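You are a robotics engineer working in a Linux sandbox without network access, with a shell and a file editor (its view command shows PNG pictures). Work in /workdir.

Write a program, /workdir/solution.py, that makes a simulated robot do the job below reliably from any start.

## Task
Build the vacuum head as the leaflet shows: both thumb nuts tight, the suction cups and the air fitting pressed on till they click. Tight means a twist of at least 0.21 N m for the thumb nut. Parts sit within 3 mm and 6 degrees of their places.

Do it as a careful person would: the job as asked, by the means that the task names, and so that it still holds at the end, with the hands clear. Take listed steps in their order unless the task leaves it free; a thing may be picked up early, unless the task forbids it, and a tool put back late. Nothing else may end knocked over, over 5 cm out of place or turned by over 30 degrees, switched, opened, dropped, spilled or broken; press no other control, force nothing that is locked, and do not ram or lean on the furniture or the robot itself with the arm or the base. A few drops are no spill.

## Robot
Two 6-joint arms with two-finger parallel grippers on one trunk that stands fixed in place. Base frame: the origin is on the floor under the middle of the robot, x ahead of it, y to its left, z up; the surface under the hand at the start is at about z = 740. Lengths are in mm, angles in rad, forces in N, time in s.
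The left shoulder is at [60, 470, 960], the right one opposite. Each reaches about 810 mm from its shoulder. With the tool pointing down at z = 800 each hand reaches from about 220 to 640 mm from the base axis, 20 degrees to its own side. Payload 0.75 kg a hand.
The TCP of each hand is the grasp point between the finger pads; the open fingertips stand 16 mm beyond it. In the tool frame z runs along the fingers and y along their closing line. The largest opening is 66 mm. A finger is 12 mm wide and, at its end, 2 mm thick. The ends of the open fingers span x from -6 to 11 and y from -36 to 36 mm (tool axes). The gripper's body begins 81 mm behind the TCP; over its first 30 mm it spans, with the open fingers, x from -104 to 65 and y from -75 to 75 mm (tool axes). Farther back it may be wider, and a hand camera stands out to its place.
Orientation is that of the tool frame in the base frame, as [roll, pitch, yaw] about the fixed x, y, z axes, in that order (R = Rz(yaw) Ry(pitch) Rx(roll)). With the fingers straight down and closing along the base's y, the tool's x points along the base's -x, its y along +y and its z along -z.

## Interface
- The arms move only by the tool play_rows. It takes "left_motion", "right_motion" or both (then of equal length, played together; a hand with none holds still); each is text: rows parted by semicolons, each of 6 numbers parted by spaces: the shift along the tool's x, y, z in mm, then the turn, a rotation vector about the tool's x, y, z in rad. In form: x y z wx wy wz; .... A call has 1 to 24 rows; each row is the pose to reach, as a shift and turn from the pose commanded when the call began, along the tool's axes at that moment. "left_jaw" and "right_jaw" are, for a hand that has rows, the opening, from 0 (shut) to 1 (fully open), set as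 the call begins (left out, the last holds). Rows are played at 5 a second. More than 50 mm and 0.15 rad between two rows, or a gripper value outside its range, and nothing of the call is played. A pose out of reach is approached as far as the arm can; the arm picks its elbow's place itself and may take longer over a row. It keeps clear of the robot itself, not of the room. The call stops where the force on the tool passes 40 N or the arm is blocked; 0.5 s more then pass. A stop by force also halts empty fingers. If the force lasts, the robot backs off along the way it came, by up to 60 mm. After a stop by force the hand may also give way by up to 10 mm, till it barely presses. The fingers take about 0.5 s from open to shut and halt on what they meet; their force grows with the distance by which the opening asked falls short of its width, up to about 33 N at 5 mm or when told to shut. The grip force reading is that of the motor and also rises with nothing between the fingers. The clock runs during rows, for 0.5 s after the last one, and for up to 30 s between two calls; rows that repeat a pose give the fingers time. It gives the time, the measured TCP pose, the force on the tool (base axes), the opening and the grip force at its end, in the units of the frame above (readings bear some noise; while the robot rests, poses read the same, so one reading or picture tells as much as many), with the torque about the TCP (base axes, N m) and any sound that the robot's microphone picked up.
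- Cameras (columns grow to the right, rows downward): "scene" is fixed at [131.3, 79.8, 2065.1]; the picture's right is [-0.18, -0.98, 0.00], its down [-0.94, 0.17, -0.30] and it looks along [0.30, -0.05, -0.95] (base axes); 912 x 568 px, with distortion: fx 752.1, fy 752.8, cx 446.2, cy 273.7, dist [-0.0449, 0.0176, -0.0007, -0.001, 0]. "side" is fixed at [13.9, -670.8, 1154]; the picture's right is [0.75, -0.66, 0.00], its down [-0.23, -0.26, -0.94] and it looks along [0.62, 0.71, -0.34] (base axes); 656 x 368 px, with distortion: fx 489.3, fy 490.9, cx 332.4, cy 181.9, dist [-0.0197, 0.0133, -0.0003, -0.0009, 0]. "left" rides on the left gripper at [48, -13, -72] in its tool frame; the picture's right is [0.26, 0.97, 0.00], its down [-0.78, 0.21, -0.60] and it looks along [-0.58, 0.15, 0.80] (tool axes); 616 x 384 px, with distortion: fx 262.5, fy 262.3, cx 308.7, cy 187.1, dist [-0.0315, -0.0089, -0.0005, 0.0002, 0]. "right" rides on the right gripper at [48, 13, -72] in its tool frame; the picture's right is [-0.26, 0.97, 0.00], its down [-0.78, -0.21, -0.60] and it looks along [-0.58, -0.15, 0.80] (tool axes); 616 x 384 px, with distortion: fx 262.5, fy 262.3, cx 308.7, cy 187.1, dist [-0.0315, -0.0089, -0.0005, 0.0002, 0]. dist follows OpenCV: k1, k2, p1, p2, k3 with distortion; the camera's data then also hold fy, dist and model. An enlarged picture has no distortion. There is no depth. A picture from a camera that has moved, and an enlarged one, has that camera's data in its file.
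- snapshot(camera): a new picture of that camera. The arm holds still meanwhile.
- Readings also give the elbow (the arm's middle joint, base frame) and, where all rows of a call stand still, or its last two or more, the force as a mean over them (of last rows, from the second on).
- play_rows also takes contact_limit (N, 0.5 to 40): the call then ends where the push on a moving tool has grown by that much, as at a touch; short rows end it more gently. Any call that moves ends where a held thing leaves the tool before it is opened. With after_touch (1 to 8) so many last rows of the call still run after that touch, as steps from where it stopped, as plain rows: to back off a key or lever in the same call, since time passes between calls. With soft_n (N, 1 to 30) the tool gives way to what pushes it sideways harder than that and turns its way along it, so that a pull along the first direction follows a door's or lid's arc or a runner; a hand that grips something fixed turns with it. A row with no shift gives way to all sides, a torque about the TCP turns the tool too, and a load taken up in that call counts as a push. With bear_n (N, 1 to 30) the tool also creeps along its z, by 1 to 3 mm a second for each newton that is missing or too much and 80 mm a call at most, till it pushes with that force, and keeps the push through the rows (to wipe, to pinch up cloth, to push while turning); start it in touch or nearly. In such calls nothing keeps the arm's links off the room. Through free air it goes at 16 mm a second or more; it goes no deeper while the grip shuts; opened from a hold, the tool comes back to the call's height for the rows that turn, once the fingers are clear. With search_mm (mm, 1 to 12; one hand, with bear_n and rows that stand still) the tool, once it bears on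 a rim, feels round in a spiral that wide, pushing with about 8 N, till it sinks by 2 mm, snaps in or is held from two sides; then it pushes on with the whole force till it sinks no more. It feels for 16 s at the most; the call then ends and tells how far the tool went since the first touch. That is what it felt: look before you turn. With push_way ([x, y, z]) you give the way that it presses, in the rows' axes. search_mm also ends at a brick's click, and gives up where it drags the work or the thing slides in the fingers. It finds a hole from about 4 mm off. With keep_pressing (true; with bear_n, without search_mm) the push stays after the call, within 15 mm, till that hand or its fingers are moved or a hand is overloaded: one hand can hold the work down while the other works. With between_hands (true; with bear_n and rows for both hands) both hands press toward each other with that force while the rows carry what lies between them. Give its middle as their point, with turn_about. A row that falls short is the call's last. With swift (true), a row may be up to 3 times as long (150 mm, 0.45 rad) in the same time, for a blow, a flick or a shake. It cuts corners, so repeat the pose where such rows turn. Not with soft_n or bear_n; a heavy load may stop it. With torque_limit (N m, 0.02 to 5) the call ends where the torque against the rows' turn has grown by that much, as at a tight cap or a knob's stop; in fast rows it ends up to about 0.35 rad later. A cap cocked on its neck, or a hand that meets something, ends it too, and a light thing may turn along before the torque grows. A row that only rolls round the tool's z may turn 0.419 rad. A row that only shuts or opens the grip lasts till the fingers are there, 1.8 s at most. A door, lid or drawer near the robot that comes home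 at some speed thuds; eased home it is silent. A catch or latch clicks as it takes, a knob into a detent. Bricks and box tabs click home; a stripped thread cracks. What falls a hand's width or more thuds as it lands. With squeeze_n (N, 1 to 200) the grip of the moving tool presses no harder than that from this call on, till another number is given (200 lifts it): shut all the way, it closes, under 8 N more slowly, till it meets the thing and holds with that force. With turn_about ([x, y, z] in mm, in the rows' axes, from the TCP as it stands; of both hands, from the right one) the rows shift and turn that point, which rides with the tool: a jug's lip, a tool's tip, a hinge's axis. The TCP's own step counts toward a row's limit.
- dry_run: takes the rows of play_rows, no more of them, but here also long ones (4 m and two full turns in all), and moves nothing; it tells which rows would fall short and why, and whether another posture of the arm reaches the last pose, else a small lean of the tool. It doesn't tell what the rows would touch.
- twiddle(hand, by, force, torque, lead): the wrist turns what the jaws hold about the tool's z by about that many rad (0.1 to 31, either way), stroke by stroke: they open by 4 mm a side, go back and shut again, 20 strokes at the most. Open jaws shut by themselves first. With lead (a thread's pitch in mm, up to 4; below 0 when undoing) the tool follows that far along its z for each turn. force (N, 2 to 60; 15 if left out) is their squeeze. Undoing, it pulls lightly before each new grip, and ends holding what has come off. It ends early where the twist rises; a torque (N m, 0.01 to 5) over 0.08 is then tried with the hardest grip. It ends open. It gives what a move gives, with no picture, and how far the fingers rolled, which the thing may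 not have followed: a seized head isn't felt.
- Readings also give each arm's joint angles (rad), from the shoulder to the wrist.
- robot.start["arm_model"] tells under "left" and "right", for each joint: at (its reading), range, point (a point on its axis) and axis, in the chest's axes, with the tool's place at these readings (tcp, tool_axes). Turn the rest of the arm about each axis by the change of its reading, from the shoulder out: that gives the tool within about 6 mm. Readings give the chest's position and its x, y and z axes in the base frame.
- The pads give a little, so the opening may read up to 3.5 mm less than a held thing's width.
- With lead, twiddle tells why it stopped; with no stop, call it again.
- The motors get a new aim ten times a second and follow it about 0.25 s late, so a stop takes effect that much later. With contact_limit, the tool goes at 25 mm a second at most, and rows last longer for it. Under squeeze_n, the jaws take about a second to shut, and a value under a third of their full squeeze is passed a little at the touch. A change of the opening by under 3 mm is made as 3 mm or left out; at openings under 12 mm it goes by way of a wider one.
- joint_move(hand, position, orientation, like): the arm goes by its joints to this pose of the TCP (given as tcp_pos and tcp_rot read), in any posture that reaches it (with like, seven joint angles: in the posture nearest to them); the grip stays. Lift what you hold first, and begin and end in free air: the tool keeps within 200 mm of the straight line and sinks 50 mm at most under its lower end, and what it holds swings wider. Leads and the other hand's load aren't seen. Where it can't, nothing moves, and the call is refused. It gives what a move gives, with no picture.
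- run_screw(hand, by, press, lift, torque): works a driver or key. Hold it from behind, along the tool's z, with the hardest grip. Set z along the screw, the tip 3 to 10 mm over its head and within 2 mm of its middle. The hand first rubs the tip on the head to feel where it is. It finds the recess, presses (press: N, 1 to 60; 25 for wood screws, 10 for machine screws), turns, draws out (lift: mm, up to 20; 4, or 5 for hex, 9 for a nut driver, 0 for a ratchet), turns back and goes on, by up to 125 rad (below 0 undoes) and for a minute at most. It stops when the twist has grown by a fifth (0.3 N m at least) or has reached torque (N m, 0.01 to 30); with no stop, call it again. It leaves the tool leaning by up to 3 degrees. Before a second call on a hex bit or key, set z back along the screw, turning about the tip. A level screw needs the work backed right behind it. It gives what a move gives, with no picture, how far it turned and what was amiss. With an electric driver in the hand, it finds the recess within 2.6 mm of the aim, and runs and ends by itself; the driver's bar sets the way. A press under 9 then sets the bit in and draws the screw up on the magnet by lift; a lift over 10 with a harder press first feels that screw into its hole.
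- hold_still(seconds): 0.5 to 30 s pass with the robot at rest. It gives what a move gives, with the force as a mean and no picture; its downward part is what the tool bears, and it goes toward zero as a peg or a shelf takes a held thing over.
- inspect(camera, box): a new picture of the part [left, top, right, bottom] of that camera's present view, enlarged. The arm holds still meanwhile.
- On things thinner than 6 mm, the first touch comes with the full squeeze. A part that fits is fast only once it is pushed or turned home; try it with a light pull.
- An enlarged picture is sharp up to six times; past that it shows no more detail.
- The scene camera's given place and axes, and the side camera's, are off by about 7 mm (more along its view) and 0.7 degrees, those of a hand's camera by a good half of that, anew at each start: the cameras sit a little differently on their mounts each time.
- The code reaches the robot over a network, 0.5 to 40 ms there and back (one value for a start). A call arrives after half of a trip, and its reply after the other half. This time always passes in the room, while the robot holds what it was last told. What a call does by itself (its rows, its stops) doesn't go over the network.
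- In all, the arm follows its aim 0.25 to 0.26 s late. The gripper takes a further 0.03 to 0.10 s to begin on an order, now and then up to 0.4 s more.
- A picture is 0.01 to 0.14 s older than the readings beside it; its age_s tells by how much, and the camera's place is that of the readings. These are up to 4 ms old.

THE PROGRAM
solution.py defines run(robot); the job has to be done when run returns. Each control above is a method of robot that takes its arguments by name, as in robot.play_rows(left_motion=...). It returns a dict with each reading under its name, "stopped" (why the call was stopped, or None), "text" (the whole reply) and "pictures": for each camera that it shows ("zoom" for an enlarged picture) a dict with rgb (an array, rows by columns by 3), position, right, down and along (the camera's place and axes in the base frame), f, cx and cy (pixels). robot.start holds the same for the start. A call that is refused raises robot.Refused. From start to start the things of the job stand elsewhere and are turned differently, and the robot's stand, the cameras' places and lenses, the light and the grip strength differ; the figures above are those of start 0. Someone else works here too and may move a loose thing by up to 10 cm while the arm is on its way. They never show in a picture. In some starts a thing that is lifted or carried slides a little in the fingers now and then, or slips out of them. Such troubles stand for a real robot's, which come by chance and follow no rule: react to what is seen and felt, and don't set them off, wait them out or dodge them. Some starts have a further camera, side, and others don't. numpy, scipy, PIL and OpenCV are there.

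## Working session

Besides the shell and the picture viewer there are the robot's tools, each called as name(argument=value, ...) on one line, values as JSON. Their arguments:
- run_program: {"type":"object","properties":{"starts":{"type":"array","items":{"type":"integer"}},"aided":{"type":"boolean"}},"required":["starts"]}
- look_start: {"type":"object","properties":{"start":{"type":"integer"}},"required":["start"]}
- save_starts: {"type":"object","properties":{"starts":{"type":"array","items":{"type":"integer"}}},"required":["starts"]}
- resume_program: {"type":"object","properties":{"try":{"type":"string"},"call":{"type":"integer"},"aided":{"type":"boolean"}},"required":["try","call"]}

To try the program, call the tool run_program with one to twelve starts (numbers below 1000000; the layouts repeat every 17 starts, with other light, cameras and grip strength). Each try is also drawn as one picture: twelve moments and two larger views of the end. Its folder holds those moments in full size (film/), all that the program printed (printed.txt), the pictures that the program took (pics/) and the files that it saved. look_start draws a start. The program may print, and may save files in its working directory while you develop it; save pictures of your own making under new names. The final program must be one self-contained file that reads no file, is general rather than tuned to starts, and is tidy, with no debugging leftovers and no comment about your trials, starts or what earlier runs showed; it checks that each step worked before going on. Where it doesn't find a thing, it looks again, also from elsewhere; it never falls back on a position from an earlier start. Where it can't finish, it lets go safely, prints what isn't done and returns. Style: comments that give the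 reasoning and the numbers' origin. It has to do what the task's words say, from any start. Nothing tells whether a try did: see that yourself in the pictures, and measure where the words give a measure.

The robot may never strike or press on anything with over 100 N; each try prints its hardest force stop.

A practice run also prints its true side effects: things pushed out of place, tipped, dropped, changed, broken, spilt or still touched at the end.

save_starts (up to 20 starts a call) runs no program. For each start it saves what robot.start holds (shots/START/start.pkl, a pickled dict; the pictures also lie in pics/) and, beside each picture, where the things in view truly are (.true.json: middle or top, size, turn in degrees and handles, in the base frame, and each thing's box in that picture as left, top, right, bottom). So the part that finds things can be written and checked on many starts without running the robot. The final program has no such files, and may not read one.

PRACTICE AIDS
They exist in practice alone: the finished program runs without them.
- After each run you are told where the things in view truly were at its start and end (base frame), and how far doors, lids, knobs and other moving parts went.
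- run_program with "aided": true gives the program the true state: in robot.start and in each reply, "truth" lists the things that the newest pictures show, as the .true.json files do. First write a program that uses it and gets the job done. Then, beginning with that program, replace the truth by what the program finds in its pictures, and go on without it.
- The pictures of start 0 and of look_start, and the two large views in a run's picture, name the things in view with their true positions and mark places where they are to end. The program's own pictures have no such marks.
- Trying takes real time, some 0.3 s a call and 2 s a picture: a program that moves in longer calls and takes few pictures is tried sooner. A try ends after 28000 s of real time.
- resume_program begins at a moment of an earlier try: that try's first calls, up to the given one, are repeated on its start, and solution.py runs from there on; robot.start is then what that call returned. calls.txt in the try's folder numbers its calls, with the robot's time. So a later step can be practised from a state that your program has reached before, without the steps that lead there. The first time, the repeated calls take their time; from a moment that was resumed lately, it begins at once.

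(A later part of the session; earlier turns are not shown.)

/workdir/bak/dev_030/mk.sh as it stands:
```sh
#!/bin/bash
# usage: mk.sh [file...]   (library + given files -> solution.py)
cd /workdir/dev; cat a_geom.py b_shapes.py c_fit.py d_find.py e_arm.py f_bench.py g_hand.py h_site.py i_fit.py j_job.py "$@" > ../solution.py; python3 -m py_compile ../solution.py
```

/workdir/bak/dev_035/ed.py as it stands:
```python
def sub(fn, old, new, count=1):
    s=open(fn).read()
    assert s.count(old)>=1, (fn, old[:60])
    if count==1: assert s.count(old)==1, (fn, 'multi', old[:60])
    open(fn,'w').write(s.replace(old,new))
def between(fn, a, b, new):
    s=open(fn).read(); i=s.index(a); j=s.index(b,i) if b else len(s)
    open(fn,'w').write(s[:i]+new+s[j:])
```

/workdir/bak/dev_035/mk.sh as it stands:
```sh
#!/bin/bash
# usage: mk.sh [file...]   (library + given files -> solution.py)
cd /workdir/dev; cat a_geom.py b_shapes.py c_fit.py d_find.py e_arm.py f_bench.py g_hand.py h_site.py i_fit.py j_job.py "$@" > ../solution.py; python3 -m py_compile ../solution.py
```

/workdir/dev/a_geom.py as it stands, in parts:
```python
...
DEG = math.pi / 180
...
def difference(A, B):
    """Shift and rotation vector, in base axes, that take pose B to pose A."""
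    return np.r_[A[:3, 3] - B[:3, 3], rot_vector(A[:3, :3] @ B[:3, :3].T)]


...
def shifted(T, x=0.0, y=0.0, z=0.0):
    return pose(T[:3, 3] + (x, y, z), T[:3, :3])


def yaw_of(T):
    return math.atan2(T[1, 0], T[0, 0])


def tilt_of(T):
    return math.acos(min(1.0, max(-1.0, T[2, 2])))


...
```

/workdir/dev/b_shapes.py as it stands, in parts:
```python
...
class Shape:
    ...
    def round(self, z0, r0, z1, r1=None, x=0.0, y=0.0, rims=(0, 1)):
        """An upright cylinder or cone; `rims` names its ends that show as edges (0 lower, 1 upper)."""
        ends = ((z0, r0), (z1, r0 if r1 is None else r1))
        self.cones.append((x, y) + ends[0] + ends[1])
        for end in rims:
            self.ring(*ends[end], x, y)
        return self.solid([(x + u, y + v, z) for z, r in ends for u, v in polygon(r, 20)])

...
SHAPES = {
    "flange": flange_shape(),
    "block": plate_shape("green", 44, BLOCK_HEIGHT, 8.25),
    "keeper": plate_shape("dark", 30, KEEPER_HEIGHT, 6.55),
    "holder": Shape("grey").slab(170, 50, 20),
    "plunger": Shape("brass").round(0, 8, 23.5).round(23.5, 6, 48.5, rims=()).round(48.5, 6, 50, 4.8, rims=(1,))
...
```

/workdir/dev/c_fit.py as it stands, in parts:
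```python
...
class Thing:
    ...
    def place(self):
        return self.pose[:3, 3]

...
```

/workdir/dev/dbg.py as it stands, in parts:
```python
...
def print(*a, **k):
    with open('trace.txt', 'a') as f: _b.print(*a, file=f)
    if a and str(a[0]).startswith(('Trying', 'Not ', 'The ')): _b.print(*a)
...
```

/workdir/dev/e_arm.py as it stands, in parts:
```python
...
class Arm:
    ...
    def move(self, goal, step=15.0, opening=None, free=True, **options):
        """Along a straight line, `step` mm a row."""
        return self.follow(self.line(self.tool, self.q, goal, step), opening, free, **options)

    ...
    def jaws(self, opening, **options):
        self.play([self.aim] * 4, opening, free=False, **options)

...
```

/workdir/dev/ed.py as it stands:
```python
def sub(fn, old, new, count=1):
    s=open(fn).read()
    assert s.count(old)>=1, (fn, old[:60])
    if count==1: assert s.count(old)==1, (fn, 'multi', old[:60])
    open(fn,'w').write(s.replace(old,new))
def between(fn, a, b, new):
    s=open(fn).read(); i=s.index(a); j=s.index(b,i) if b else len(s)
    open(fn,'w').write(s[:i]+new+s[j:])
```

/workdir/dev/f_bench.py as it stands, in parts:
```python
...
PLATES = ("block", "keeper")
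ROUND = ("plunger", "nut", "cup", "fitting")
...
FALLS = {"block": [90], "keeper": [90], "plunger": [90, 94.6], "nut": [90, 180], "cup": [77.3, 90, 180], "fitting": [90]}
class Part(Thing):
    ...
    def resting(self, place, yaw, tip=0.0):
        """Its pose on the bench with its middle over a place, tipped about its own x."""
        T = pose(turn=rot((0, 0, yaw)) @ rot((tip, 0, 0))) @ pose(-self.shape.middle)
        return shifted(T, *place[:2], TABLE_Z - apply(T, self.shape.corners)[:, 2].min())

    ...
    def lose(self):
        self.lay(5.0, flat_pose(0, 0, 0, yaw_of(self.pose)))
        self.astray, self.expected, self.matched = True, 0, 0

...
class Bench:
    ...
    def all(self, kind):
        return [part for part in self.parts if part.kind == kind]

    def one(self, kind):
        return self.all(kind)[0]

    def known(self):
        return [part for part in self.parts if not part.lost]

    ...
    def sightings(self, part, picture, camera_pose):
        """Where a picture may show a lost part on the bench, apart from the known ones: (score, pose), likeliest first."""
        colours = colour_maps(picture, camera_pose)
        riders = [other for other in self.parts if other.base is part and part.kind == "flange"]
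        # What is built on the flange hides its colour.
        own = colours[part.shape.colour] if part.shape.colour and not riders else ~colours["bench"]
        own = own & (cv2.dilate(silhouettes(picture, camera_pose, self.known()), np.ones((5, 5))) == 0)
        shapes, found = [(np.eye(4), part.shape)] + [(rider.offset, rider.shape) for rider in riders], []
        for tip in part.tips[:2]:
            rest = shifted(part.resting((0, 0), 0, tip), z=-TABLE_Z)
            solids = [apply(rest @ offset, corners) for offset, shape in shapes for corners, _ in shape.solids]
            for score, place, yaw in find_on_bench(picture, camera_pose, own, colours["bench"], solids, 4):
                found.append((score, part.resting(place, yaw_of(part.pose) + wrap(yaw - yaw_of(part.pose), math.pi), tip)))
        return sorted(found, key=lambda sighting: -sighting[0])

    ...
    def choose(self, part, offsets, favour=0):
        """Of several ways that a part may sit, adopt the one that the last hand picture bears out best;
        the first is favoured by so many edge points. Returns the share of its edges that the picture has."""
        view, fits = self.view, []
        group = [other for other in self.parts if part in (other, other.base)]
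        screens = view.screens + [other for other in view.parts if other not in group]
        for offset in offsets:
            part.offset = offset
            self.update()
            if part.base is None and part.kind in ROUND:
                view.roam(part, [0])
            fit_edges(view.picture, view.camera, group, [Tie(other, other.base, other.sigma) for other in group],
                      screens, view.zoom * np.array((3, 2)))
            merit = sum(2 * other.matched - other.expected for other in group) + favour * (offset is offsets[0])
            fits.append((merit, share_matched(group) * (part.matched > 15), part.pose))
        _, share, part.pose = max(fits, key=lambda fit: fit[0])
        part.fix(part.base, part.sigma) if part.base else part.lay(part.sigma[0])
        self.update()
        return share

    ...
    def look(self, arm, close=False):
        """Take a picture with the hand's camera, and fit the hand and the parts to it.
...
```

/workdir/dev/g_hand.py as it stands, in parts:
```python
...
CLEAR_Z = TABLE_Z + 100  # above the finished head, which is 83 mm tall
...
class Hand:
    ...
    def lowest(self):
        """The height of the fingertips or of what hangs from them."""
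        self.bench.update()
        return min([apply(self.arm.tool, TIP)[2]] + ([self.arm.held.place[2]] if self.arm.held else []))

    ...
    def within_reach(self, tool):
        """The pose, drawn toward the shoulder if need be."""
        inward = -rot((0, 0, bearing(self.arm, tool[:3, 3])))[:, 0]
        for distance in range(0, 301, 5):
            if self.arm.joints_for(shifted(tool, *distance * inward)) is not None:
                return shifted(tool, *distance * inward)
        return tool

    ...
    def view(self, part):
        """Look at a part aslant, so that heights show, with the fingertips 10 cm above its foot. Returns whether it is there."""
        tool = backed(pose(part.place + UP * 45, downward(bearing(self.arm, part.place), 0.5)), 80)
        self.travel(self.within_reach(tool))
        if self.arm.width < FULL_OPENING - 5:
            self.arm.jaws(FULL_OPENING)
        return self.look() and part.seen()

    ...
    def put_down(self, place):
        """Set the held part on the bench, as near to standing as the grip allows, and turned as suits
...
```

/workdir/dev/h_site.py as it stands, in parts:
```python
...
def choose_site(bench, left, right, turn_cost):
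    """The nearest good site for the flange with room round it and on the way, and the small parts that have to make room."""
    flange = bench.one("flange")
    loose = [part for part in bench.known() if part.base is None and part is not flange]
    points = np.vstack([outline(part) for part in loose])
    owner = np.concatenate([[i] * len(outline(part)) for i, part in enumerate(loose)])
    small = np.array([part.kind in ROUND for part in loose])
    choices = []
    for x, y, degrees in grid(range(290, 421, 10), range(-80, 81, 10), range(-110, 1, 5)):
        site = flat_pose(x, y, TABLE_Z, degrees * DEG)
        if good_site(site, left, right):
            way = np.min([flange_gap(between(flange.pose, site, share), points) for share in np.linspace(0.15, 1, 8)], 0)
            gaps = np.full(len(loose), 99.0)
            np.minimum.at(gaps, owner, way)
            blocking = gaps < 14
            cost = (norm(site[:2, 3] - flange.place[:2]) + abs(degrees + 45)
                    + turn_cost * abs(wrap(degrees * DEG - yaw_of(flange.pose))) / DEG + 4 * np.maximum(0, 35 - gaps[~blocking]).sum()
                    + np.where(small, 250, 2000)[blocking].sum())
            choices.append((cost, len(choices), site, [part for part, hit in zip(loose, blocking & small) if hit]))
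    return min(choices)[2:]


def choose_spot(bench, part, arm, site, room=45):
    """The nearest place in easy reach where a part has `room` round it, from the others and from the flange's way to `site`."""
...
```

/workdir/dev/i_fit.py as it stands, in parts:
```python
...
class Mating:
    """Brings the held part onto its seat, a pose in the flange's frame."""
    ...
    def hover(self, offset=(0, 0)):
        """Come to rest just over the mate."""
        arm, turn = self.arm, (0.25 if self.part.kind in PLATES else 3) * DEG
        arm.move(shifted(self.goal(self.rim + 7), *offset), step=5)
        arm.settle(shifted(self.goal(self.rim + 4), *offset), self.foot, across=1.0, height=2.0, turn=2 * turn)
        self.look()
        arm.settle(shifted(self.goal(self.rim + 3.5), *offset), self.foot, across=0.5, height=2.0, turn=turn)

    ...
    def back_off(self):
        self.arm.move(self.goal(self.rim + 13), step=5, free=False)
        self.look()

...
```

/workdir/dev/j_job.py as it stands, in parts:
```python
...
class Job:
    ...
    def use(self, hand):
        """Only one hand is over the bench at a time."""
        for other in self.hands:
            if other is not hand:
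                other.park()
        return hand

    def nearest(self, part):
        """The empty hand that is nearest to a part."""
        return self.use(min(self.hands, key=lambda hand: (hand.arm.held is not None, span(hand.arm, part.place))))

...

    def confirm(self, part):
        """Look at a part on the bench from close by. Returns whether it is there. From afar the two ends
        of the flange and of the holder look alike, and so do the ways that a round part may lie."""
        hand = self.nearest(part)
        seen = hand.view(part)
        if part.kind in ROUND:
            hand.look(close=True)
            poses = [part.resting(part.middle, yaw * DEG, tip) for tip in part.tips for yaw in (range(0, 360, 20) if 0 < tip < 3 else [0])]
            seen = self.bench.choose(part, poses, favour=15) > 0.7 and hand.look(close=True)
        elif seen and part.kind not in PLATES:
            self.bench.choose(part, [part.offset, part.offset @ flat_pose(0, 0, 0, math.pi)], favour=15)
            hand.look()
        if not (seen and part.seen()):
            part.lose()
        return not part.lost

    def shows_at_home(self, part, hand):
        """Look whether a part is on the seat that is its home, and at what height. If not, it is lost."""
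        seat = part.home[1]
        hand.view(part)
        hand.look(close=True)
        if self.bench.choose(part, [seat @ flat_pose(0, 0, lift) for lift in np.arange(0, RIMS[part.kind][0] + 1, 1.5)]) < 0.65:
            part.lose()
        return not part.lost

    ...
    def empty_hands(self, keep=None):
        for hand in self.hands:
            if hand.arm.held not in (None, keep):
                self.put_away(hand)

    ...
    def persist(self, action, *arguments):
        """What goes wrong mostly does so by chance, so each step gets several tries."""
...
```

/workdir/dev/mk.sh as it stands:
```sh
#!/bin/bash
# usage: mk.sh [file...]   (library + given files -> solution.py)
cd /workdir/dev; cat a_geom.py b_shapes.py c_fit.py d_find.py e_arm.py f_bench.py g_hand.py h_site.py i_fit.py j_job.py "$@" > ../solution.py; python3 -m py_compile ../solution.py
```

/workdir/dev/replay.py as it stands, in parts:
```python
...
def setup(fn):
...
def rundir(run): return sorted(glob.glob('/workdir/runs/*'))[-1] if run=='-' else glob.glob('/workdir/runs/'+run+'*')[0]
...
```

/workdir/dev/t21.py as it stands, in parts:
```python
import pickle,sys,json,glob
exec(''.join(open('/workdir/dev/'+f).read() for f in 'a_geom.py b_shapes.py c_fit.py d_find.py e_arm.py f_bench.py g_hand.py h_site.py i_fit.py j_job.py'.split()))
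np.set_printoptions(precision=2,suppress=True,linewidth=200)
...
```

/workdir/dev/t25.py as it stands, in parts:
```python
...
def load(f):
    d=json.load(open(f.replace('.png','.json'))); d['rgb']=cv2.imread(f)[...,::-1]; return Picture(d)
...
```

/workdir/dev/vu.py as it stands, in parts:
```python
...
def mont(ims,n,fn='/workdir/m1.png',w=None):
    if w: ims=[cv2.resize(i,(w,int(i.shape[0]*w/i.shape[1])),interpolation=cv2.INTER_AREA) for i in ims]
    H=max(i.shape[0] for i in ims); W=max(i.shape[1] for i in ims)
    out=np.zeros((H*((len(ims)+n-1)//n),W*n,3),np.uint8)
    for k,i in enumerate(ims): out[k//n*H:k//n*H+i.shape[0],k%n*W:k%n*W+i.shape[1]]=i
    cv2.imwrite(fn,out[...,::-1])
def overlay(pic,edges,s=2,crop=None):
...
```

```bash
cd /workdir/dev; python3 - <<'P'
from ed import *
between('j_job.py','    def confirm(self, part):','    def shows_at_home','''    def confirm(self, part):
        """Look at a part on the bench from close by. Returns whether it is there. From afar the ways that
        a part may lie look alike, and so do the two ends of the flange and of the holder."""
        hand = self.nearest(part)
        seen = hand.view(part)
        if part.kind in ROUND:
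            hand.look(close=True)
            poses = [part.resting(part.middle, yaw * DEG, tip) for tip in part.tips for yaw in (range(0, 360, 20) if 0 < tip < 3 else [0])]
            seen = self.bench.choose(part, poses, favour=15) > 0.7 and hand.look(close=True)
        elif seen:
            ways = [(0, tip) for tip in part.tips] if part.kind in PLATES else [(0, 0), (math.pi, 0)]
            self.bench.choose(part, [part.resting(part.middle, yaw_of(part.pose) + turn, tip) for turn, tip in ways], favour=15)
            hand.look()
        if not (seen and part.seen()):
            part.lose()
        return not part.lost

''')
sub('f_bench.py','if part.base is None and part.kind in ROUND:','if part.base is None and part.kind in FALLS:')
sub('h_site.py','loose = [part for part in bench.known() if','loose = [part for part in bench.parts if')
P
cat > t35.py <<'P'
from replay import *
print(SHAPES['flange'].middle, SHAPES['holder'].middle)
for run,n in (('035_start118',75),('035_start118',80),('035_start118',76),('035_start118',81),('035_start114',63)):
    B,A,pre=setup(f'{rundir(run)}/L{n:03d}.pkl'); r=B.look(A,pre['close']); p=B.one('keeper')
    print(n,r,'%.2f'%p.support,tilt_of(p.pose)/DEG,p.middle,end=' -> ')
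    s=B.choose(p,[p.resting(p.middle,yaw_of(p.pose),t) for t in p.tips],favour=15); print('%.2f'%s,tilt_of(p.pose)/DEG,p.middle)
P
python3 t35.py
```

```text
[ 0.  0. 29.] [ 0.  0. 10.]
75 False 0.47 90.0 [572. 218. 755.] -> 0.45 90.0 [565.83 220.3  755.  ]
80 False 0.54 90.0 [566. 222. 755.] -> 0.53 90.0 [558.47 218.82 755.  ]
76 True 0.99 0.0 [577.73 221.67 745.  ] -> 0.99 0.0 [577.73 221.67 745.  ]
81 True 0.99 0.0 [570.59 226.01 745.  ] -> 0.99 0.0 [570.59 226.01 745.  ]
63 True 0.98 1.2074182697257333e-06 [565.02 227.58 745.  ] -> 0.98 0.0 [565.02 227.58 745.  ]
```

```bash
cd /workdir/dev; cat > t35.py <<'P'
from replay import *
ims=[]
for run,n in (('035_start118',75),('035_start118',80)):
    B,A,pre=setup(f'{rundir(run)}/L{n:03d}.pkl'); r=B.look(A,pre['close']); p=B.one('keeper')
    print(n,r,'%.2f'%p.support,tilt_of(p.pose)/DEG,p.middle, difference(B.view.camera.pose,pre['tool']@A.mount)*[1,1,1,57,57,57])
    ims.append(overlay(B.view.picture,B.view.edges,1))
    ps=[p.resting(p.middle,yaw_of(p.pose),t) for t in p.tips]
    for q in ps:
        s=B.choose(p,[q]); print('   %.2f'%s,p.matched,p.expected,tilt_of(p.pose)/DEG,p.middle)
mont(ims,2)
P
python3 t35.py
```

```text
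75 False 0.47 90.0 [572. 218. 755.] [  1.46   0.31 -15.68  -0.27  -1.12   0.02]
   0.39 201 521 0.0 [574.81 216.09 745.  ]
   0.45 259 570 90.0 [565.83 220.3  755.  ]
80 False 0.54 90.0 [566. 222. 755.] [  1.81   0.71 -12.05  -0.48  -0.98   0.06]
   0.30 152 500 0.0 [567.94 222.37 745.  ]
   0.53 226 425 90.0 [558.47 218.82 755.  ]
```

View /workdir/m1.png

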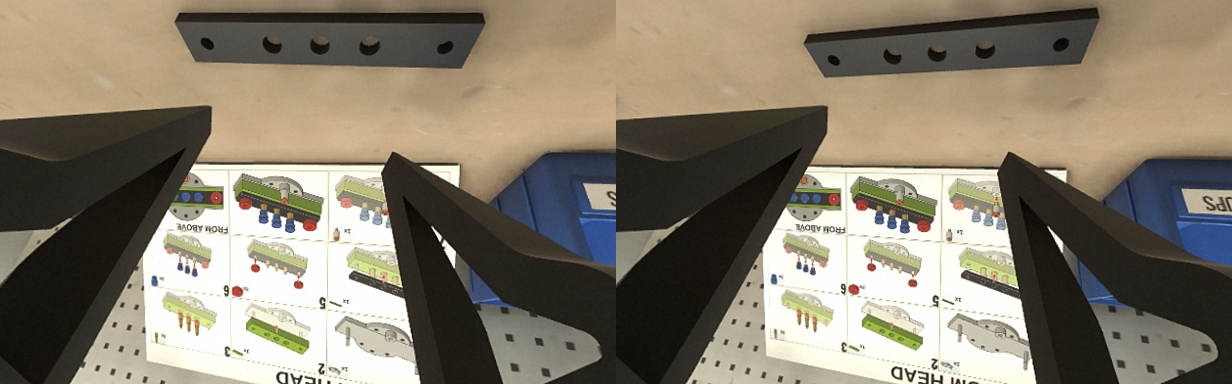

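```bash
cd /workdir/dev; cp ../bak/dev_035/j_job.py j_job.py; cp ../bak/dev_035/f_bench.py f_bench.py; python3 - <<'P'
from ed import *
sub('f_bench.py','''        return sorted(found, key=lambda sighting: -sighting[0])''','''        # The narrower outline of a tipped part also fits inside one that isn't, so it has to score clearly better.
        return sorted(found, key=lambda sighting: 0.12 * (tilt_of(sighting[1]) > DEG) - sighting[0])''')
P
grep -n "sightings block\|confirm block" ../runs/029*/trace.txt | cut -c1-200; grep -h "sightings \(block\|keeper\)" ../runs/03*/trace.txt | cut -c1-120
```

```text
../runs/029_start1/trace.txt:2:   sightings block ['0.90 [380. 190.]', '0.76 [378. 188.] edge', '0.35 [360. 102.]']
../runs/029_start1/trace.txt:95:   sightings block ['0.90 [404. 206.]', '0.77 [404. 204.] edge', '0.35 [424. 294.]']
../runs/029_start1/trace.txt:97:   confirm block True [402.71 206.89 740.  ] -102
../runs/029_start42/trace.txt:2:   sightings block ['0.92 [444. 266.]', '0.70 [442. 264.] edge', '0.37 [416. 180.]']
../runs/029_start42/trace.txt:49:   sightings block ['0.92 [434. 260.]', '0.69 [434. 258.] edge', '0.37 [462. 346.]']
../runs/029_start42/trace.txt:51:   confirm block True [432.23 262.27 740.  ] -106
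   sightings block ['0.94 [472. 282.]', '0.73 [468. 282.] edge', '0.37 [456. 372.]']
   sightings keeper ['0.95 [604. 262.]', '0.87 [600. 260.] edge', '0.48 [784. 432.] edge']
   sightings block ['0.88 [400. 204.]', '0.79 [400. 204.] edge', '0.35 [380. 116.]']
   sightings keeper ['0.94 [590. 236.]', '0.46 [586. 238.] edge', '0.45 [776. 420.] edge']
   sightings block ['0.92 [390. 280.]', '0.77 [388. 282.] edge', '0.36 [400. 370.]']
   sightings keeper ['0.97 [568. 244.]', '0.45 [564. 246.] edge', '0.43 [522. 322.]']
   sightings block ['0.95 [458. 342.]', '0.71 [454. 342.] edge', '0.37 [472. 432.]']
   sightings block ['0.97 [444. 258.]', '0.38 [390. 332.]', '0.36 [442. 258.] edge']
   sightings keeper ['0.96 [610. 278.]', '0.69 [608. 278.] edge', '0.42 [608. 188.]']
   sightings block ['0.94 [396. 234.]', '0.55 [394. 232.] edge', '0.39 [400. 324.]']
   sightings keeper ['0.99 [580. 254.]', '0.52 [578. 252.] edge', '0.49 [774. 420.]']
   sightings block ['0.98 [368. 256.]', '0.39 [306. 322.]', '0.36 [432. 192.]']
   sightings keeper ['0.95 [534. 242.]', '0.60 [532. 240.] edge', '0.46 [778. 430.]']
   sightings block ['0.96 [460. 222.]', '0.38 [408. 296.]', '0.36 [456. 224.] edge']
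   sightings keeper ['0.94 [622. 288.]', '0.63 [620. 288.] edge', '0.43 [776. 430.] edge']
   sightings block ['0.94 [468. 254.]', '0.40 [464. 256.] edge', '0.38 [444. 342.]']
   sightings keeper ['0.96 [550. 296.]', '0.57 [548. 296.] edge', '0.42 [546. 386.]']
   sightings block ['0.89 [442. 274.]', '0.87 [440. 270.] edge', '0.36 [464. 358.] edge']
   sightings keeper ['0.96 [578. 276.]', '0.80 [574. 272.] edge', '0.42 [616. 358.]']
   sightings block ['0.94 [472. 282.] 0', '0.73 [479.85 283.88] 90', '0.37 [456. 372.] 0']
   sightings keeper ['0.95 [604. 262.] 0', '0.87 [604.05 257.06] 90', '0.48 [784. 427.] 90']
   sightings block ['0.97 [444. 258.] 0', '0.38 [390. 332.] 0', '0.36 [452.39 264.  ] 90']
   sightings keeper ['0.96 [610. 278.] 0', '0.69 [613. 278.] 90', '0.42 [608. 188.] 0']
   sightings block ['0.94 [472. 282.] 0', '0.73 [479.85 283.88] 90', '0.37 [456. 372.] 0']
   sightings keeper ['0.95 [604. 262.] 0', '0.87 [604.05 257.06] 90', '0.48 [784. 427.] 90']
   sightings block ['0.97 [444. 258.] 0', '0.38 [390. 332.] 0', '0.36 [452.39 264.  ] 90']
   sightings keeper ['0.96 [610. 278.] 0', '0.69 [613. 278.] 90', '0.42 [608. 188.] 0']
   sightings block ['0.92 [454. 304.] 0', '0.71 [463.93 302.75] 90', '0.37 [458. 394.] 0']
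   sightings keeper ['0.95 [554. 294.] 0', '0.74 [556.94 295.22] 90', '0.42 [774. 409.] 90']
   sightings block ['0.92 [408. 306.] 0', '0.66 [417.98 304.63] 90', '0.37 [418. 216.] 0']
   sightings keeper ['0.98 [660. 266.] 0', '0.85 [660.67 262.21] 90', '0.41 [772.26 427.01] 90']
   sightings keeper ['0.96 [572. 284.] 0', '0.89 [572.67 280.21] 90', '0.44 [770. 413.] 90']
   sightings block ['0.96 [407.41 292.29] 90', '0.89 [398. 296.] 0', '0.38 [379.41 206.29] 90']
   sightings keeper ['0.94 [570. 292.] 0', '0.80 [569. 290.] 90', '0.41 [568. 202.] 0']
   sightings block ['0.96 [458. 230.] 0', '0.39 [444. 320.] 0', '0.35 [473.59 231.11] 90']
   sightings keeper ['0.95 [564. 212.] 0', '0.48 [770. 410.] 0', '0.42 [568.83 211.29] 90']
   sightings keeper ['0.96 [566. 226.] 0', '0.48 [770. 422.] 0', '0.42 [570.94 224.78] 90']
   sightings block ['0.96 [412. 222.] 0', '0.43 [423.59 216.89] 90', '0.40 [432. 310.] 0']
   sightings keeper ['0.91 [510. 290.] 0', '0.56 [512.89 284.96] 90', '0.40 [490. 202.] 0']
   sightings block ['0.91 [492. 272.] 0', '0.75 [501.93 268.75] 90', '0.35 [500. 362.] 0']
   sightings keeper ['0.89 [600. 216.] 0', '0.62 [602.46 216.27] 90', '0.43 [760. 418.] 0']
   sightings block ['0.92 [398.96 189.12] 90', '0.88 [390. 194.] 0', '0.35 [436.96 273.12] 90']
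   sightings keeper ['0.92 [536. 248.] 0', '0.79 [538.57 245.97] 90', '0.50 [788. 419.] 90']
   sightings block ['0.94 [500. 250.] 0', '0.90 [507.59 244.89] 90', '0.37 [524. 338.] 0']
   sightings keeper ['0.90 [672.94 215.22] 90', '0.84 [672. 218.] 0', '0.39 [658.94 125.22] 90']
   sightings keeper ['0.89 [576.94 217.22] 90', '0.86 [576. 222.] 0', '0.39 [766. 424.] 0']
   sightings keeper ['0.89 [561.01 222.26] 90', '0.87 [570. 226.] 0', '0.39 [766. 424.] 0']
   sightings block ['0.94 [482. 248.] 0', '0.91 [489.85 249.88] 90', '0.37 [468. 338.] 0']
   sightings keeper ['0.95 [612.05 219.06] 90', '0.93 [614. 226.] 0', '0.40 [562. 152.] 0']
   sightings block ['0.91 [400. 216.] 0', '0.81 [409.74 211.51] 90', '0.37 [380. 128.] 0']
   sightings keeper ['0.98 [592. 246.] 0', '0.44 [594.67 245.79] 90', '0.42 [558. 330.] 0']
   sightings block ['0.97 [387.85 310.12] 90', '0.89 [378. 314.] 0', '0.39 [373.85 220.12] 90']
   sightings keeper ['0.92 [556. 274.] 0', '0.67 [556.33 274.5 ] 90', '0.42 [772. 448.] 0']
   sightings block ['0.98 [456. 278.] 0', '0.52 [461.71 283.05] 90', '0.37 [402. 352.] 0']
   sightings keeper ['0.93 [626. 300.] 0', '0.85 [624.99 297.74] 90', '0.65 [205.  34.] 90']
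```

```bash
cd /workdir/dev; cat > t36.py <<'P'
import pickle,glob,numpy as np,collections
rows=[]; per=collections.defaultdict(list)
for f in sorted(glob.glob('/workdir/runs/03[05]*/L*.pkl')):
    d=pickle.load(open(f,'rb'))
    ps=[(s,m,k) for k,T,s,m,b in d['parts'] if b is None and m>15]
    if ps: rows.append((max(ps),f))
    for s,m,k in ps:
        if m>150: per[k].append(s)
rows.sort()
for r in rows[:25]: print(r)
for k,v in per.items(): print(k,len(v),np.percentile(v,[0,0.5,2,10,50]).round(2))
P
time python3 t36.py
```

```text
((0.19744058500914077, 108, 'block'), '/workdir/runs/030_start104/L013.pkl')
((0.4264705882352941, 58, 'cup'), '/workdir/runs/035_start112/L167.pkl')
((0.42857142857142855, 60, 'cup'), '/workdir/runs/035_start121/L157.pkl')
((0.43157894736842106, 41, 'cup'), '/workdir/runs/030_start103/L162.pkl')
((0.4563106796116505, 47, 'cup'), '/workdir/runs/030_start110/L152.pkl')
((0.4654867256637168, 263, 'keeper'), '/workdir/runs/035_start118/L075.pkl')
((0.4774774774774775, 53, 'cup'), '/workdir/runs/030_start104/L180.pkl')
((0.5102040816326531, 50, 'cup'), '/workdir/runs/030_start104/L156.pkl')
((0.5208333333333334, 50, 'cup'), '/workdir/runs/035_start121/L167.pkl')
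((0.5212765957446809, 49, 'cup'), '/workdir/runs/030_start106/L164.pkl')
((0.525, 21, 'holder'), '/workdir/runs/035_start111/L206.pkl')
((0.535377358490566, 227, 'keeper'), '/workdir/runs/035_start118/L080.pkl')
((0.6386554621848739, 76, 'cup'), '/workdir/runs/035_start112/L156.pkl')
((0.6850899742930592, 533, 'flange'), '/workdir/runs/030_start104/L048.pkl')
((0.7107540173053152, 575, 'flange'), '/workdir/runs/030_start103/L180.pkl')
((0.7114427860696517, 572, 'flange'), '/workdir/runs/030_start103/L179.pkl')
((0.7151515151515152, 590, 'flange'), '/workdir/runs/030_start103/L182.pkl')
((0.7166030534351145, 751, 'flange'), '/workdir/runs/030_start110/L099.pkl')
((0.7218788627935723, 584, 'flange'), '/workdir/runs/030_start103/L181.pkl')
((0.7310344827586207, 636, 'flange'), '/workdir/runs/030_start103/L178.pkl')
((0.7347789824854045, 881, 'flange'), '/workdir/runs/030_start106/L106.pkl')
((0.7394766780432309, 650, 'flange'), '/workdir/runs/035_start117/L082.pkl')
((0.7460184409052808, 890, 'flange'), '/workdir/runs/035_start119/L088.pkl')
((0.7532327586206896, 699, 'flange'), '/workdir/runs/030_start103/L177.pkl')
((0.7534129692832765, 883, 'flange'), '/workdir/runs/030_start107/L102.pkl')
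flange 3406 [0.69 0.77 0.8  0.85 0.93]
block 120 [0.95 0.95 0.96 0.98 1.  ]
keeper 194 [0.47 0.53 0.85 0.92 0.96]
holder 497 [0.8  0.83 0.84 0.89 0.95]
nut 106 [0.86 0.86 0.86 0.92 0.98]
cup 21 [0.94 0.95 0.95 0.96 0.98]
real	0m3.288s
user	0m0.416s
sys	0m1.198s
```

```bash
cd /workdir/dev; python3 - <<'P'
from ed import *
sub('j_job.py','''        elif seen and part.kind not in PLATES:
''','''        elif part.kind in PLATES:
            seen = seen and part.support > 0.75  # one that lies otherwise than thought gets about 0.5
        elif seen:
''')
P
cat > fe.py <<'P'


# ---- fault injection E: give up
_eng = Mating.engage
_which = []
def engage(self):
    if not _which: _which.append('block' if self.bench.one('keeper').place[0] > 607 else 'plunger')
    if self.part.kind == _which[0]:
        self.part.home = self.flange, self.seat
        self.hover(); self.back_off(); return False
    return _eng(self)
Mating.engage = engage
P
./mk.sh dbg.py fe.py
```

```text
(no output)
```

run_program(starts=[102,105], aided=true)

```text
start 102: the program ran to its end; ended at 268 s after 221 calls; force stops 0; side effects: none; picture: runs/036_start102/film.png
truly, at the start (base frame, mm): flange plate middle [465.0, 10.0, 769.0], turned -55.0 degrees; guide block middle [480.0, 269.0, 752.0], turned -81.0 degrees; keeper plate middle [614.0, 247.0, 745.0], turned -125.0 degrees; brass plunger middle [623.0, -196.0, 773.0], turned -98.0 degrees; brass plunger middle [618.0, -238.0, 773.0], turned -98.0 degrees; brass plunger middle [612.0, -279.0, 773.0], turned -98.0 degrees; suction cup middle [515.0, -176.0, 751.0], turned -82.0 degrees; suction cup middle [480.0, -262.0, 751.0], turned -75.0 degrees; suction cup middle [522.0, -337.0, 751.0], turned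 -108.0 degrees; thumb nut middle [443.0, -156.0, 748.0], turned -111.0 degrees; thumb nut middle [393.0, -236.0, 748.0], turned -66.0 degrees; air fitting middle [606.0, -321.0, 766.0], turned -98.0 degrees; plunger holder middle [615.0, -259.0, 750.0], turned -98.0 degrees
truly, at the end (base frame, mm): flange plate middle [367.0, -19.0, 769.0], turned -44.0 degrees; guide block middle [376.0, 243.0, 752.0], turned -44.0 degrees; keeper plate middle [614.0, 247.0, 745.0], turned -125.0 degrees; brass plunger middle [623.0, -196.0, 773.0], turned -98.0 degrees; brass plunger middle [618.0, -238.0, 773.0], turned -98.0 degrees; brass plunger middle [612.0, -279.0, 773.0], turned -98.0 degrees; suction cup middle [515.0, -176.0, 751.0], turned -82.0 degrees; suction cup middle [480.0, -262.0, 751.0], turned -75.0 degrees; suction cup middle [522.0, -337.0, 751.0], turned -108.0 degrees; thumb nut middle [443.0, -156.0, 748.0], turned -111.0 degrees; thumb nut middle [393.0, -236.0, 748.0], turned -66.0 degrees; air fitting middle [606.0, -321.0, 766.0], turned -98.0 degrees
Trying again: the block didn't find its way on
Trying again: the block didn't find its way on
Trying again: the block didn't find its way on
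Trying again: the block didn't find its way on
Trying again: the block didn't find its way on
Trying again: the block didn't find its way on
Trying again: the block didn't find its way on
Not finished, as the block didn't find its way on. Not done: block, plunger, plunger, plunger, keeper, nut, nut, cup, cup, cup, fitting.

start 105: the program ran to its end; ended at 616 s after 532 calls; force stops 0; side effects: none; picture: runs/036_start105/film.png
truly, at the start (base frame, mm): flange plate middle [527.0, 24.0, 769.0], turned -85.0 degrees; guide block middle [433.0, 260.0, 752.0], turned -53.0 degrees; keeper plate middle [601.0, 280.0, 745.0], turned -92.0 degrees; brass plunger middle [574.0, -234.0, 773.0], turned -91.0 degrees; brass plunger middle [573.0, -276.0, 773.0], turned -91.0 degrees; brass plunger middle [573.0, -318.0, 773.0], turned -91.0 degrees; suction cup middle [486.0, -144.0, 751.0], turned -119.0 degrees; suction cup middle [425.0, -279.0, 751.0], turned -53.0 degrees; suction cup middle [474.0, -228.0, 751.0], turned -73.0 degrees; thumb nut middle [359.0, -89.0, 748.0], turned -53.0 degrees; thumb nut middle [368.0, -192.0, 748.0], turned -105.0 degrees; air fitting middle [572.0, -360.0, 766.0], turned -91.0 degrees; plunger holder middle [573.0, -297.0, 750.0], turned -91.0 degrees
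truly, at the end (base frame, mm): flange plate middle [350.0, 0.0, 769.0], turned -42.0 degrees; guide block middle [350.0, -1.0, 764.0], turned -42.0 degrees; keeper plate middle [601.0, 280.0, 745.0], turned -92.0 degrees; brass plunger middle [281.0, -150.0, 769.0], turned -44.0 degrees; brass plunger middle [573.0, -277.0, 773.0], turned -90.0 degrees; brass plunger middle [572.0, -319.0, 773.0], turned -90.0 degrees; suction cup middle [486.0, -144.0, 751.0], turned -119.0 degrees; suction cup middle [425.0, -279.0, 751.0], turned -53.0 degrees; suction cup middle [474.0, -228.0, 751.0], turned -73.0 degrees; thumb nut middle [359.0, -89.0, 748.0], turned -53.0 degrees; thumb nut middle [368.0, -192.0, 748.0], turned -105.0 degrees; air fitting middle [572.0, -361.0, 766.0], turned -90.0 degrees
Trying again: the plunger didn't find its way on
Trying again: the plunger didn't find its way on
Trying again: the plunger didn't find its way on
Trying again: the plunger didn't find its way on
Trying again: the plunger didn't find its way on
Trying again: the plunger didn't find its way on
Trying again: the plunger didn't find its way on
Not finished, as the plunger didn't find its way on. Not done: plunger, plunger, plunger, keeper, nut, nut, cup, cup, cup, fitting.
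```

```bash
cd /workdir/runs; grep -l "left the tool" */trace.txt */printed.txt */calls.txt 2>/dev/null | head -30; grep -H "slipped\|not where" */printed.txt | cut -c1-140; ls | wc -l
```

```text
025_start8/trace.txt
026_start10/trace.txt
026_start11/trace.txt
026_start16/trace.txt
026_start30/trace.txt
030_start108/trace.txt
033_start105/trace.txt
035_start114/trace.txt
035_start118/trace.txt
024_start4/printed.txt
016_start3/printed.txt:    raise Trouble("the %s is not where it was" % part.kind)
016_start3/printed.txt:<run_path>.Trouble: the plunger is not where it was
021_start3/printed.txt:    raise Trouble("the %s is not where it was" % part.kind)
021_start3/printed.txt:<run_path>.Trouble: the nut is not where it was
024_start0/printed.txt:Trying again: the block is not where it was
025_start8/printed.txt:Trying again: the block slipped out of the fingers
026_start10/printed.txt:Trying again: the keeper slipped out of the fingers
026_start10/printed.txt:Trying again: the keeper slipped out of the fingers
026_start11/printed.txt:Trying again: the flange is not where it was
026_start19/printed.txt:Trying again: the nut is not where it was
026_start30/printed.txt:Trying again: the keeper slipped out of the fingers
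026_start6/printed.txt:Trying again: the flange is not where it was
026_start6/printed.txt:Trying again: the nut is not where it was
028_start41/printed.txt:Trying again: the nut is not where it was
029_start1/printed.txt:Trying again: the block slipped out of the fingers
029_start1/printed.txt:Trying again: the nut slipped out of the fingers
029_start1/printed.txt:Trying again: the cup slipped out of the fingers
029_start42/printed.txt:Trying again: the block slipped out of the fingers
029_start42/printed.txt:Trying again: the nut slipped out of the fingers
029_start42/printed.txt:Trying again: the cup slipped out of the fingers
030_start102/printed.txt:Trying again: the nut is not where it was
030_start104/printed.txt:Trying again: the block is not where it was
030_start105/printed.txt:Trying again: the cup is not where it was
030_start107/printed.txt:Trying again: the nut is not where it was
030_start109/printed.txt:Trying again: the cup is not where it was
031_start109/printed.txt:Trying again: the cup is not where it was
031_start109/printed.txt:Trying again: the cup is not where it was
032_start109/printed.txt:Trying again: the cup is not where it was
033_start105/printed.txt:Trying again: the nut slipped out of the fingers
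033_start105/printed.txt:Trying again: the cup is not where it was
034_start102/printed.txt:Trying again: the nut is not where it was
035_start114/printed.txt:Trying again: the keeper slipped out of the fingers
035_start114/printed.txt:Trying again: the cup is not where it was
035_start118/printed.txt:Trying again: the keeper slipped out of the fingers
85
```

```bash
cd /workdir/runs; python3 - <<'P'
import pickle,numpy as np
np.set_printoptions(precision=2,suppress=True,linewidth=200)
for s in (114,118):
    L=pickle.load(open(f'035_start{s}/log.pkl','rb'))
    i=[k for k,e in enumerate(L) if e['what'].startswith('lost stopped') and e['held']=='keeper'][0]
    for e in L[i-4:i+3]: print(e['what'],e['t'],e['q'],e['held'])
P
grep -n "left the tool" -B4 -A2 035_start114/calls.txt | cut -c1-400; head -3 035_start114/calls.txt | cut -c1-300
```

```text
free 479.1 [ 0.43  0.96  1.06  0.05  1.06 -0.89] None
free 479.9 [ 0.43  0.96  1.06  0.04  1.05 -0.89] None
touch 481.4 [ 0.43  0.95  1.06  0.04  1.06 -0.89] None
touch 483.4 [ 0.44  0.91  1.05  0.04  1.12 -0.88] keeper
lost stopped in r 484.9 [ 0.44  0.81  0.99  0.04  1.28 -0.87] keeper
free 484.9 [ 0.44  0.81  0.99  0.04  1.28 -0.87] keeper
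free 489.3 [ 1.04  0.83  0.97 -0.05  1.26  0.65] keeper
free 542.2 [ 0.47  1.07  0.8  -0.07  1.28  1.92] None
free 542.9 [ 0.47  1.08  0.81 -0.07  1.27  1.92] None
touch 544.5 [ 0.47  1.08  0.81 -0.07  1.28  1.92] None
touch 546.5 [ 0.47  1.04  0.8  -0.07  1.34  1.92] keeper
lost stopped in r 548.1 [ 0.47  0.97  0.73 -0.07  1.5   1.91] keeper
free 548.1 [ 0.47  0.97  0.73 -0.07  1.5   1.91] keeper
free 554.6 [ 1.04  0.86  0.91 -0.04  1.32  0.52] keeper
1 5.4 s play_rows
2 6.9 s play_rows
3 7.8 s play_rows
```

```bash
cd /workdir/runs; for d in 025_start8 026_start10 026_start11 026_start16 026_start30 030_start108 033_start105; do echo "## $d"; grep -B3 -A4 "left the tool" $d/trace.txt | cut -c1-170; done
```

```text
## 025_start8
  L8 l t=118 0.1s  corr [ 0.  -0.   0.3] [ 0. -0.  0.] bl1.0/593 ke1.0/51 
   gripped block by left w 43.4 lean 8
  L9 l t=122 0.1s  corr [-0.   0.  -0.3] [0. 0. 0.] bl1.0/737 
  STOP stopped in row 7 (left hand): the held thing left the tool; the commanded pose is now the measured one
Trying again: the block slipped out of the fingers
   find_again block True [436. 264.] -105
  L10 l t=146 0.1s  corr [-0.1  0.3 -0.1] [-0.  0.  0.] bl1.0/377 ke1.0/138 
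  L11 l t=148 0.1s  corr [ 0.1 -0.1  0.2] [ 0. -0. -0.] bl1.0/591 ke1.0/52 
## 026_start10
  L54 l t=383 0.1s  corr [-0.   0.   0.1] [-0.   0.1  0. ] ke0.9/630 
   gripped keeper by left w 29.4 lean 4
  L55 l t=391 0.1s  corr [ 0.   0.  -0.1] [-0. -0.  0.] ke0.9/687 
  STOP stopped in row 7 (left hand): the held thing left the tool; the commanded pose is now the measured one
Trying again: the keeper slipped out of the fingers
   find_again keeper True [562. 282.] -111
  L56 l t=415 0.1s  corr [-0.1 -0.2  0.1] [-0. -0.  0.] ke0.9/408 
  L57 l t=416 0.1s  corr [-0.   0.1  0.5] [ 0. -0.  0.] ke0.9/626 
   gripped keeper by left w 29.4 lean 4
  L58 l t=420 0.1s  corr [-0.   0.  -0.1] [-0. -0. -0.] ke0.9/680 
   heading 0
  STOP stopped in row 7 (left hand): the held thing left the tool; the commanded pose is now the measured one
Trying again: the keeper slipped out of the fingers
   find_again keeper False [357.91 -25.15] 140
Not finished: the keeper can't be found
## 026_start11
   centre 2.0 nut [77.32 -0.02 53.89] yaw -8 err [0.1 1.9 0.1 0.3 0.7] flange [319.52 -37.39] -109.6
  L184 r t=1169 0.7s  corr [-0.  -0.  -0.2] [-0.1  0.  -0. ] fl0.9/1000 bl1.0/289 ke1.0/373 nu0.1/49 pl0.9/115 
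   centre 0.9 nut [77.32 -0.02 53.89] yaw -8 err [ 0.3 -0.8 -0.3 -0.8 -0. ] flange [319.6  -37.36] -109.2
  STOP stopped in row 4 (right hand): the held thing left the tool; the commanded pose is now the measured one
   roll 4.83 False q6 -1.265 lag 0.602 twist 0.08 w 0.0 F [ 1.1 -1.6 -1.5]
  L185 r t=1178 0.7s  corr [ 0.5 -0.1  0.4] [0.  0.1 0. ] fl0.8/735 bl1.0/208 ke1.0/176 nu0.1/20 
   centre 2.0 nut [77.32 -0.02 53.89] yaw -8 err [ 6.9 15.2  3.3 -4.7 -0.6] flange [313.07 -37.28] -114.9
  L186 r t=1183 0.7s  corr [ 0.7  1.3 -0.6] [0.5 0.  0. ] fl0.9/991 bl1.0/314 ke1.0/365 nu0.3/29 pl0.9/84 
## 026_start16
   roll 0.04 True q6 -2.051 lag 0.057 twist 0.10 w 19.4 F [4.5 2.6 2.4]
   roll 0.04 True q6 -2.019 lag 0.061 twist 0.14 w 19.4 F [3.6 1.3 3.5]
   roll 0.04 True q6 -1.983 lag 0.060 twist 0.18 w 19.3 F [ 3.2 -0.6  0. ]
  STOP stopped in row 3 (right hand): the held thing left the tool; the commanded pose is now the measured one
   roll 0.04 False q6 -1.941 lag 0.031 twist 0.05 w 0.0 F [ 2.4 -1.3 -1.2]
   roll 0.04 True q6 -1.913 lag 0.039 twist 0.05 w 0.0 F [ 0.   1.1 -0.6]
   roll 0.04 True q6 -1.876 lag 0.036 twist 0.06 w 0.0 F [-1.3 -1.8  0.1]
   roll 0.04 True q6 -1.839 lag 0.034 twist 0.03 w 0.0 F [-2.  -2.2 -0.2]
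## 026_start30
   gripped keeper by left w 29.4 lean 4
  L60 l t=382 0.1s  corr [ 0.1  0.  -0.1] [-0. -0.  0.] ke0.9/586 
   heading 0
  STOP stopped in row 6 (left hand): the held thing left the tool; the commanded pose is now the measured one
  TEXT heard: thud
Trying again: the keeper slipped out of the fingers
   find_again keeper True [494. 294.] 81
  L61 l t=415 0.1s  corr [-0.4  0.5  0.3] [-0.  0. -0.] ke1.0/323 
## 030_start108
  L8 r t=93 0.2s  corr [-0.2 -0.1 -0.4] [0.  0.1 0. ] fl1.0/815 ke1.0/45 
   gripped flange by right w 21.8 lean 16
  L9 r t=99 0.2s  corr [ 0.1  0.1 -0.1] [-0.1  0.1 -0. ] fl0.9/653 ke1.0/12 
  STOP stopped in row 5 (right hand): the held thing left the tool; the commanded pose is now the measured one
   dragged to [350.   0.] -30
   sightings flange ['0.97 [364.  -2.]', '0.33 [768. 274.]', '0.30 [788. -84.]']
  L10 r t=131 0.2s  corr [-2.   1.   0.9] [ 0.1 -0.4  0.3] fl0.9/626 bl1.0/251 ke1.0/115 ho1.0/59 nu0.9/16 
   choose flange 0.93 [363.94  -1.67 740.  ]
## 033_start105
  L248 r t=1417 0.4s  corr [-0.   0.1 -0.6] [-0.  0.  0.] fl0.9/157 nu0.8/184 nu1.0/17 cu1.0/102 cu1.0/77 pl0.9/41 
   gripped nut by right w 24.8 lean 0
  L249 r t=1426 0.1s  corr [-0.4 -0.  -0.4] [ 0. -0. -0.] ho0.8/30 nu0.9/212 cu1.0/66 cu1.0/49 
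  STOP stopped in row 7 (right hand): the held thing left the tool; the commanded pose is now the measured one
Trying again: the nut slipped out of the fingers
   sightings nut ['0.70 [ 300. -242.] 90', '0.62 [ 302. -236.] 0', '0.12 [200. 448.] 0']
  L250 r t=1446 0.5s  corr [-1.   0.4  1.8] [-0.  -0.1  0. ] fl0.9/230 ke0.9/51 ho0.9/83 nu0.5/52 nu1.0/49 cu1.0/80 cu1.0/57 cu1.0/30 pl0.8/68 fi0.7/21 
  L251 r t=1446 0.6s  corr [ 0.2  0.  -0.2] [-0.   0.1 -0. ] fl0.9/342 ho1.0/28 nu0.3/78 nu1.0/81 cu1.0/144 cu1.0/102 cu1.0/54 
```

```bash
cd /workdir/dev; cat > ff.py <<'P'


# ---- fault injection F: drop the parts of the holder at the top of their rise
def build(self):
    self.persist(self.prepare)
    b = self.bench
    for part in b.all('plunger') + [b.one('fitting')]:
        print('== %s' % part.kind)
        try:
            hand = self.persist(self.fetch, part); arm = hand.arm
            arm.move(hand.within_reach(shifted(arm.tool, z=CLEAR_Z - hand.lowest())))
            arm.jaws(arm.width + 6); arm.jaws(0); arm.held = None; part.lose()
            self.use(None)
            r = b.robot.snapshot(camera='scene')
            for t in r['truth'] if isinstance(r['truth'], list) else r['truth']['things']:
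                if t['name'] in ('brass plunger', 'air fitting') and (t['tilt'] > 3 or abs(t['centre'][2] - {'b': 773, 'a': 766}[t['name'][0]]) > 1.5):
                    print('The truth', t['name'], t['centre'], t['tilt'])
            hand = self.persist(self.fetch, part)
            print('The %s is held, lean %.0f' % (part.kind, (math.pi - tilt_of(hand.arm.tool)) / DEG))
            hand.put_down(choose_spot(b, part, arm, self.flange.pose, room=75) if 0 else np.array([300, -380 + 70 * b.parts.index(part) - 630]))
        except Trouble as t:
            print('Not got: %s' % t); self.empty_hands()
Job.build = build
P
./mk.sh dbg.py ff.py
```

```text
(no output)
```

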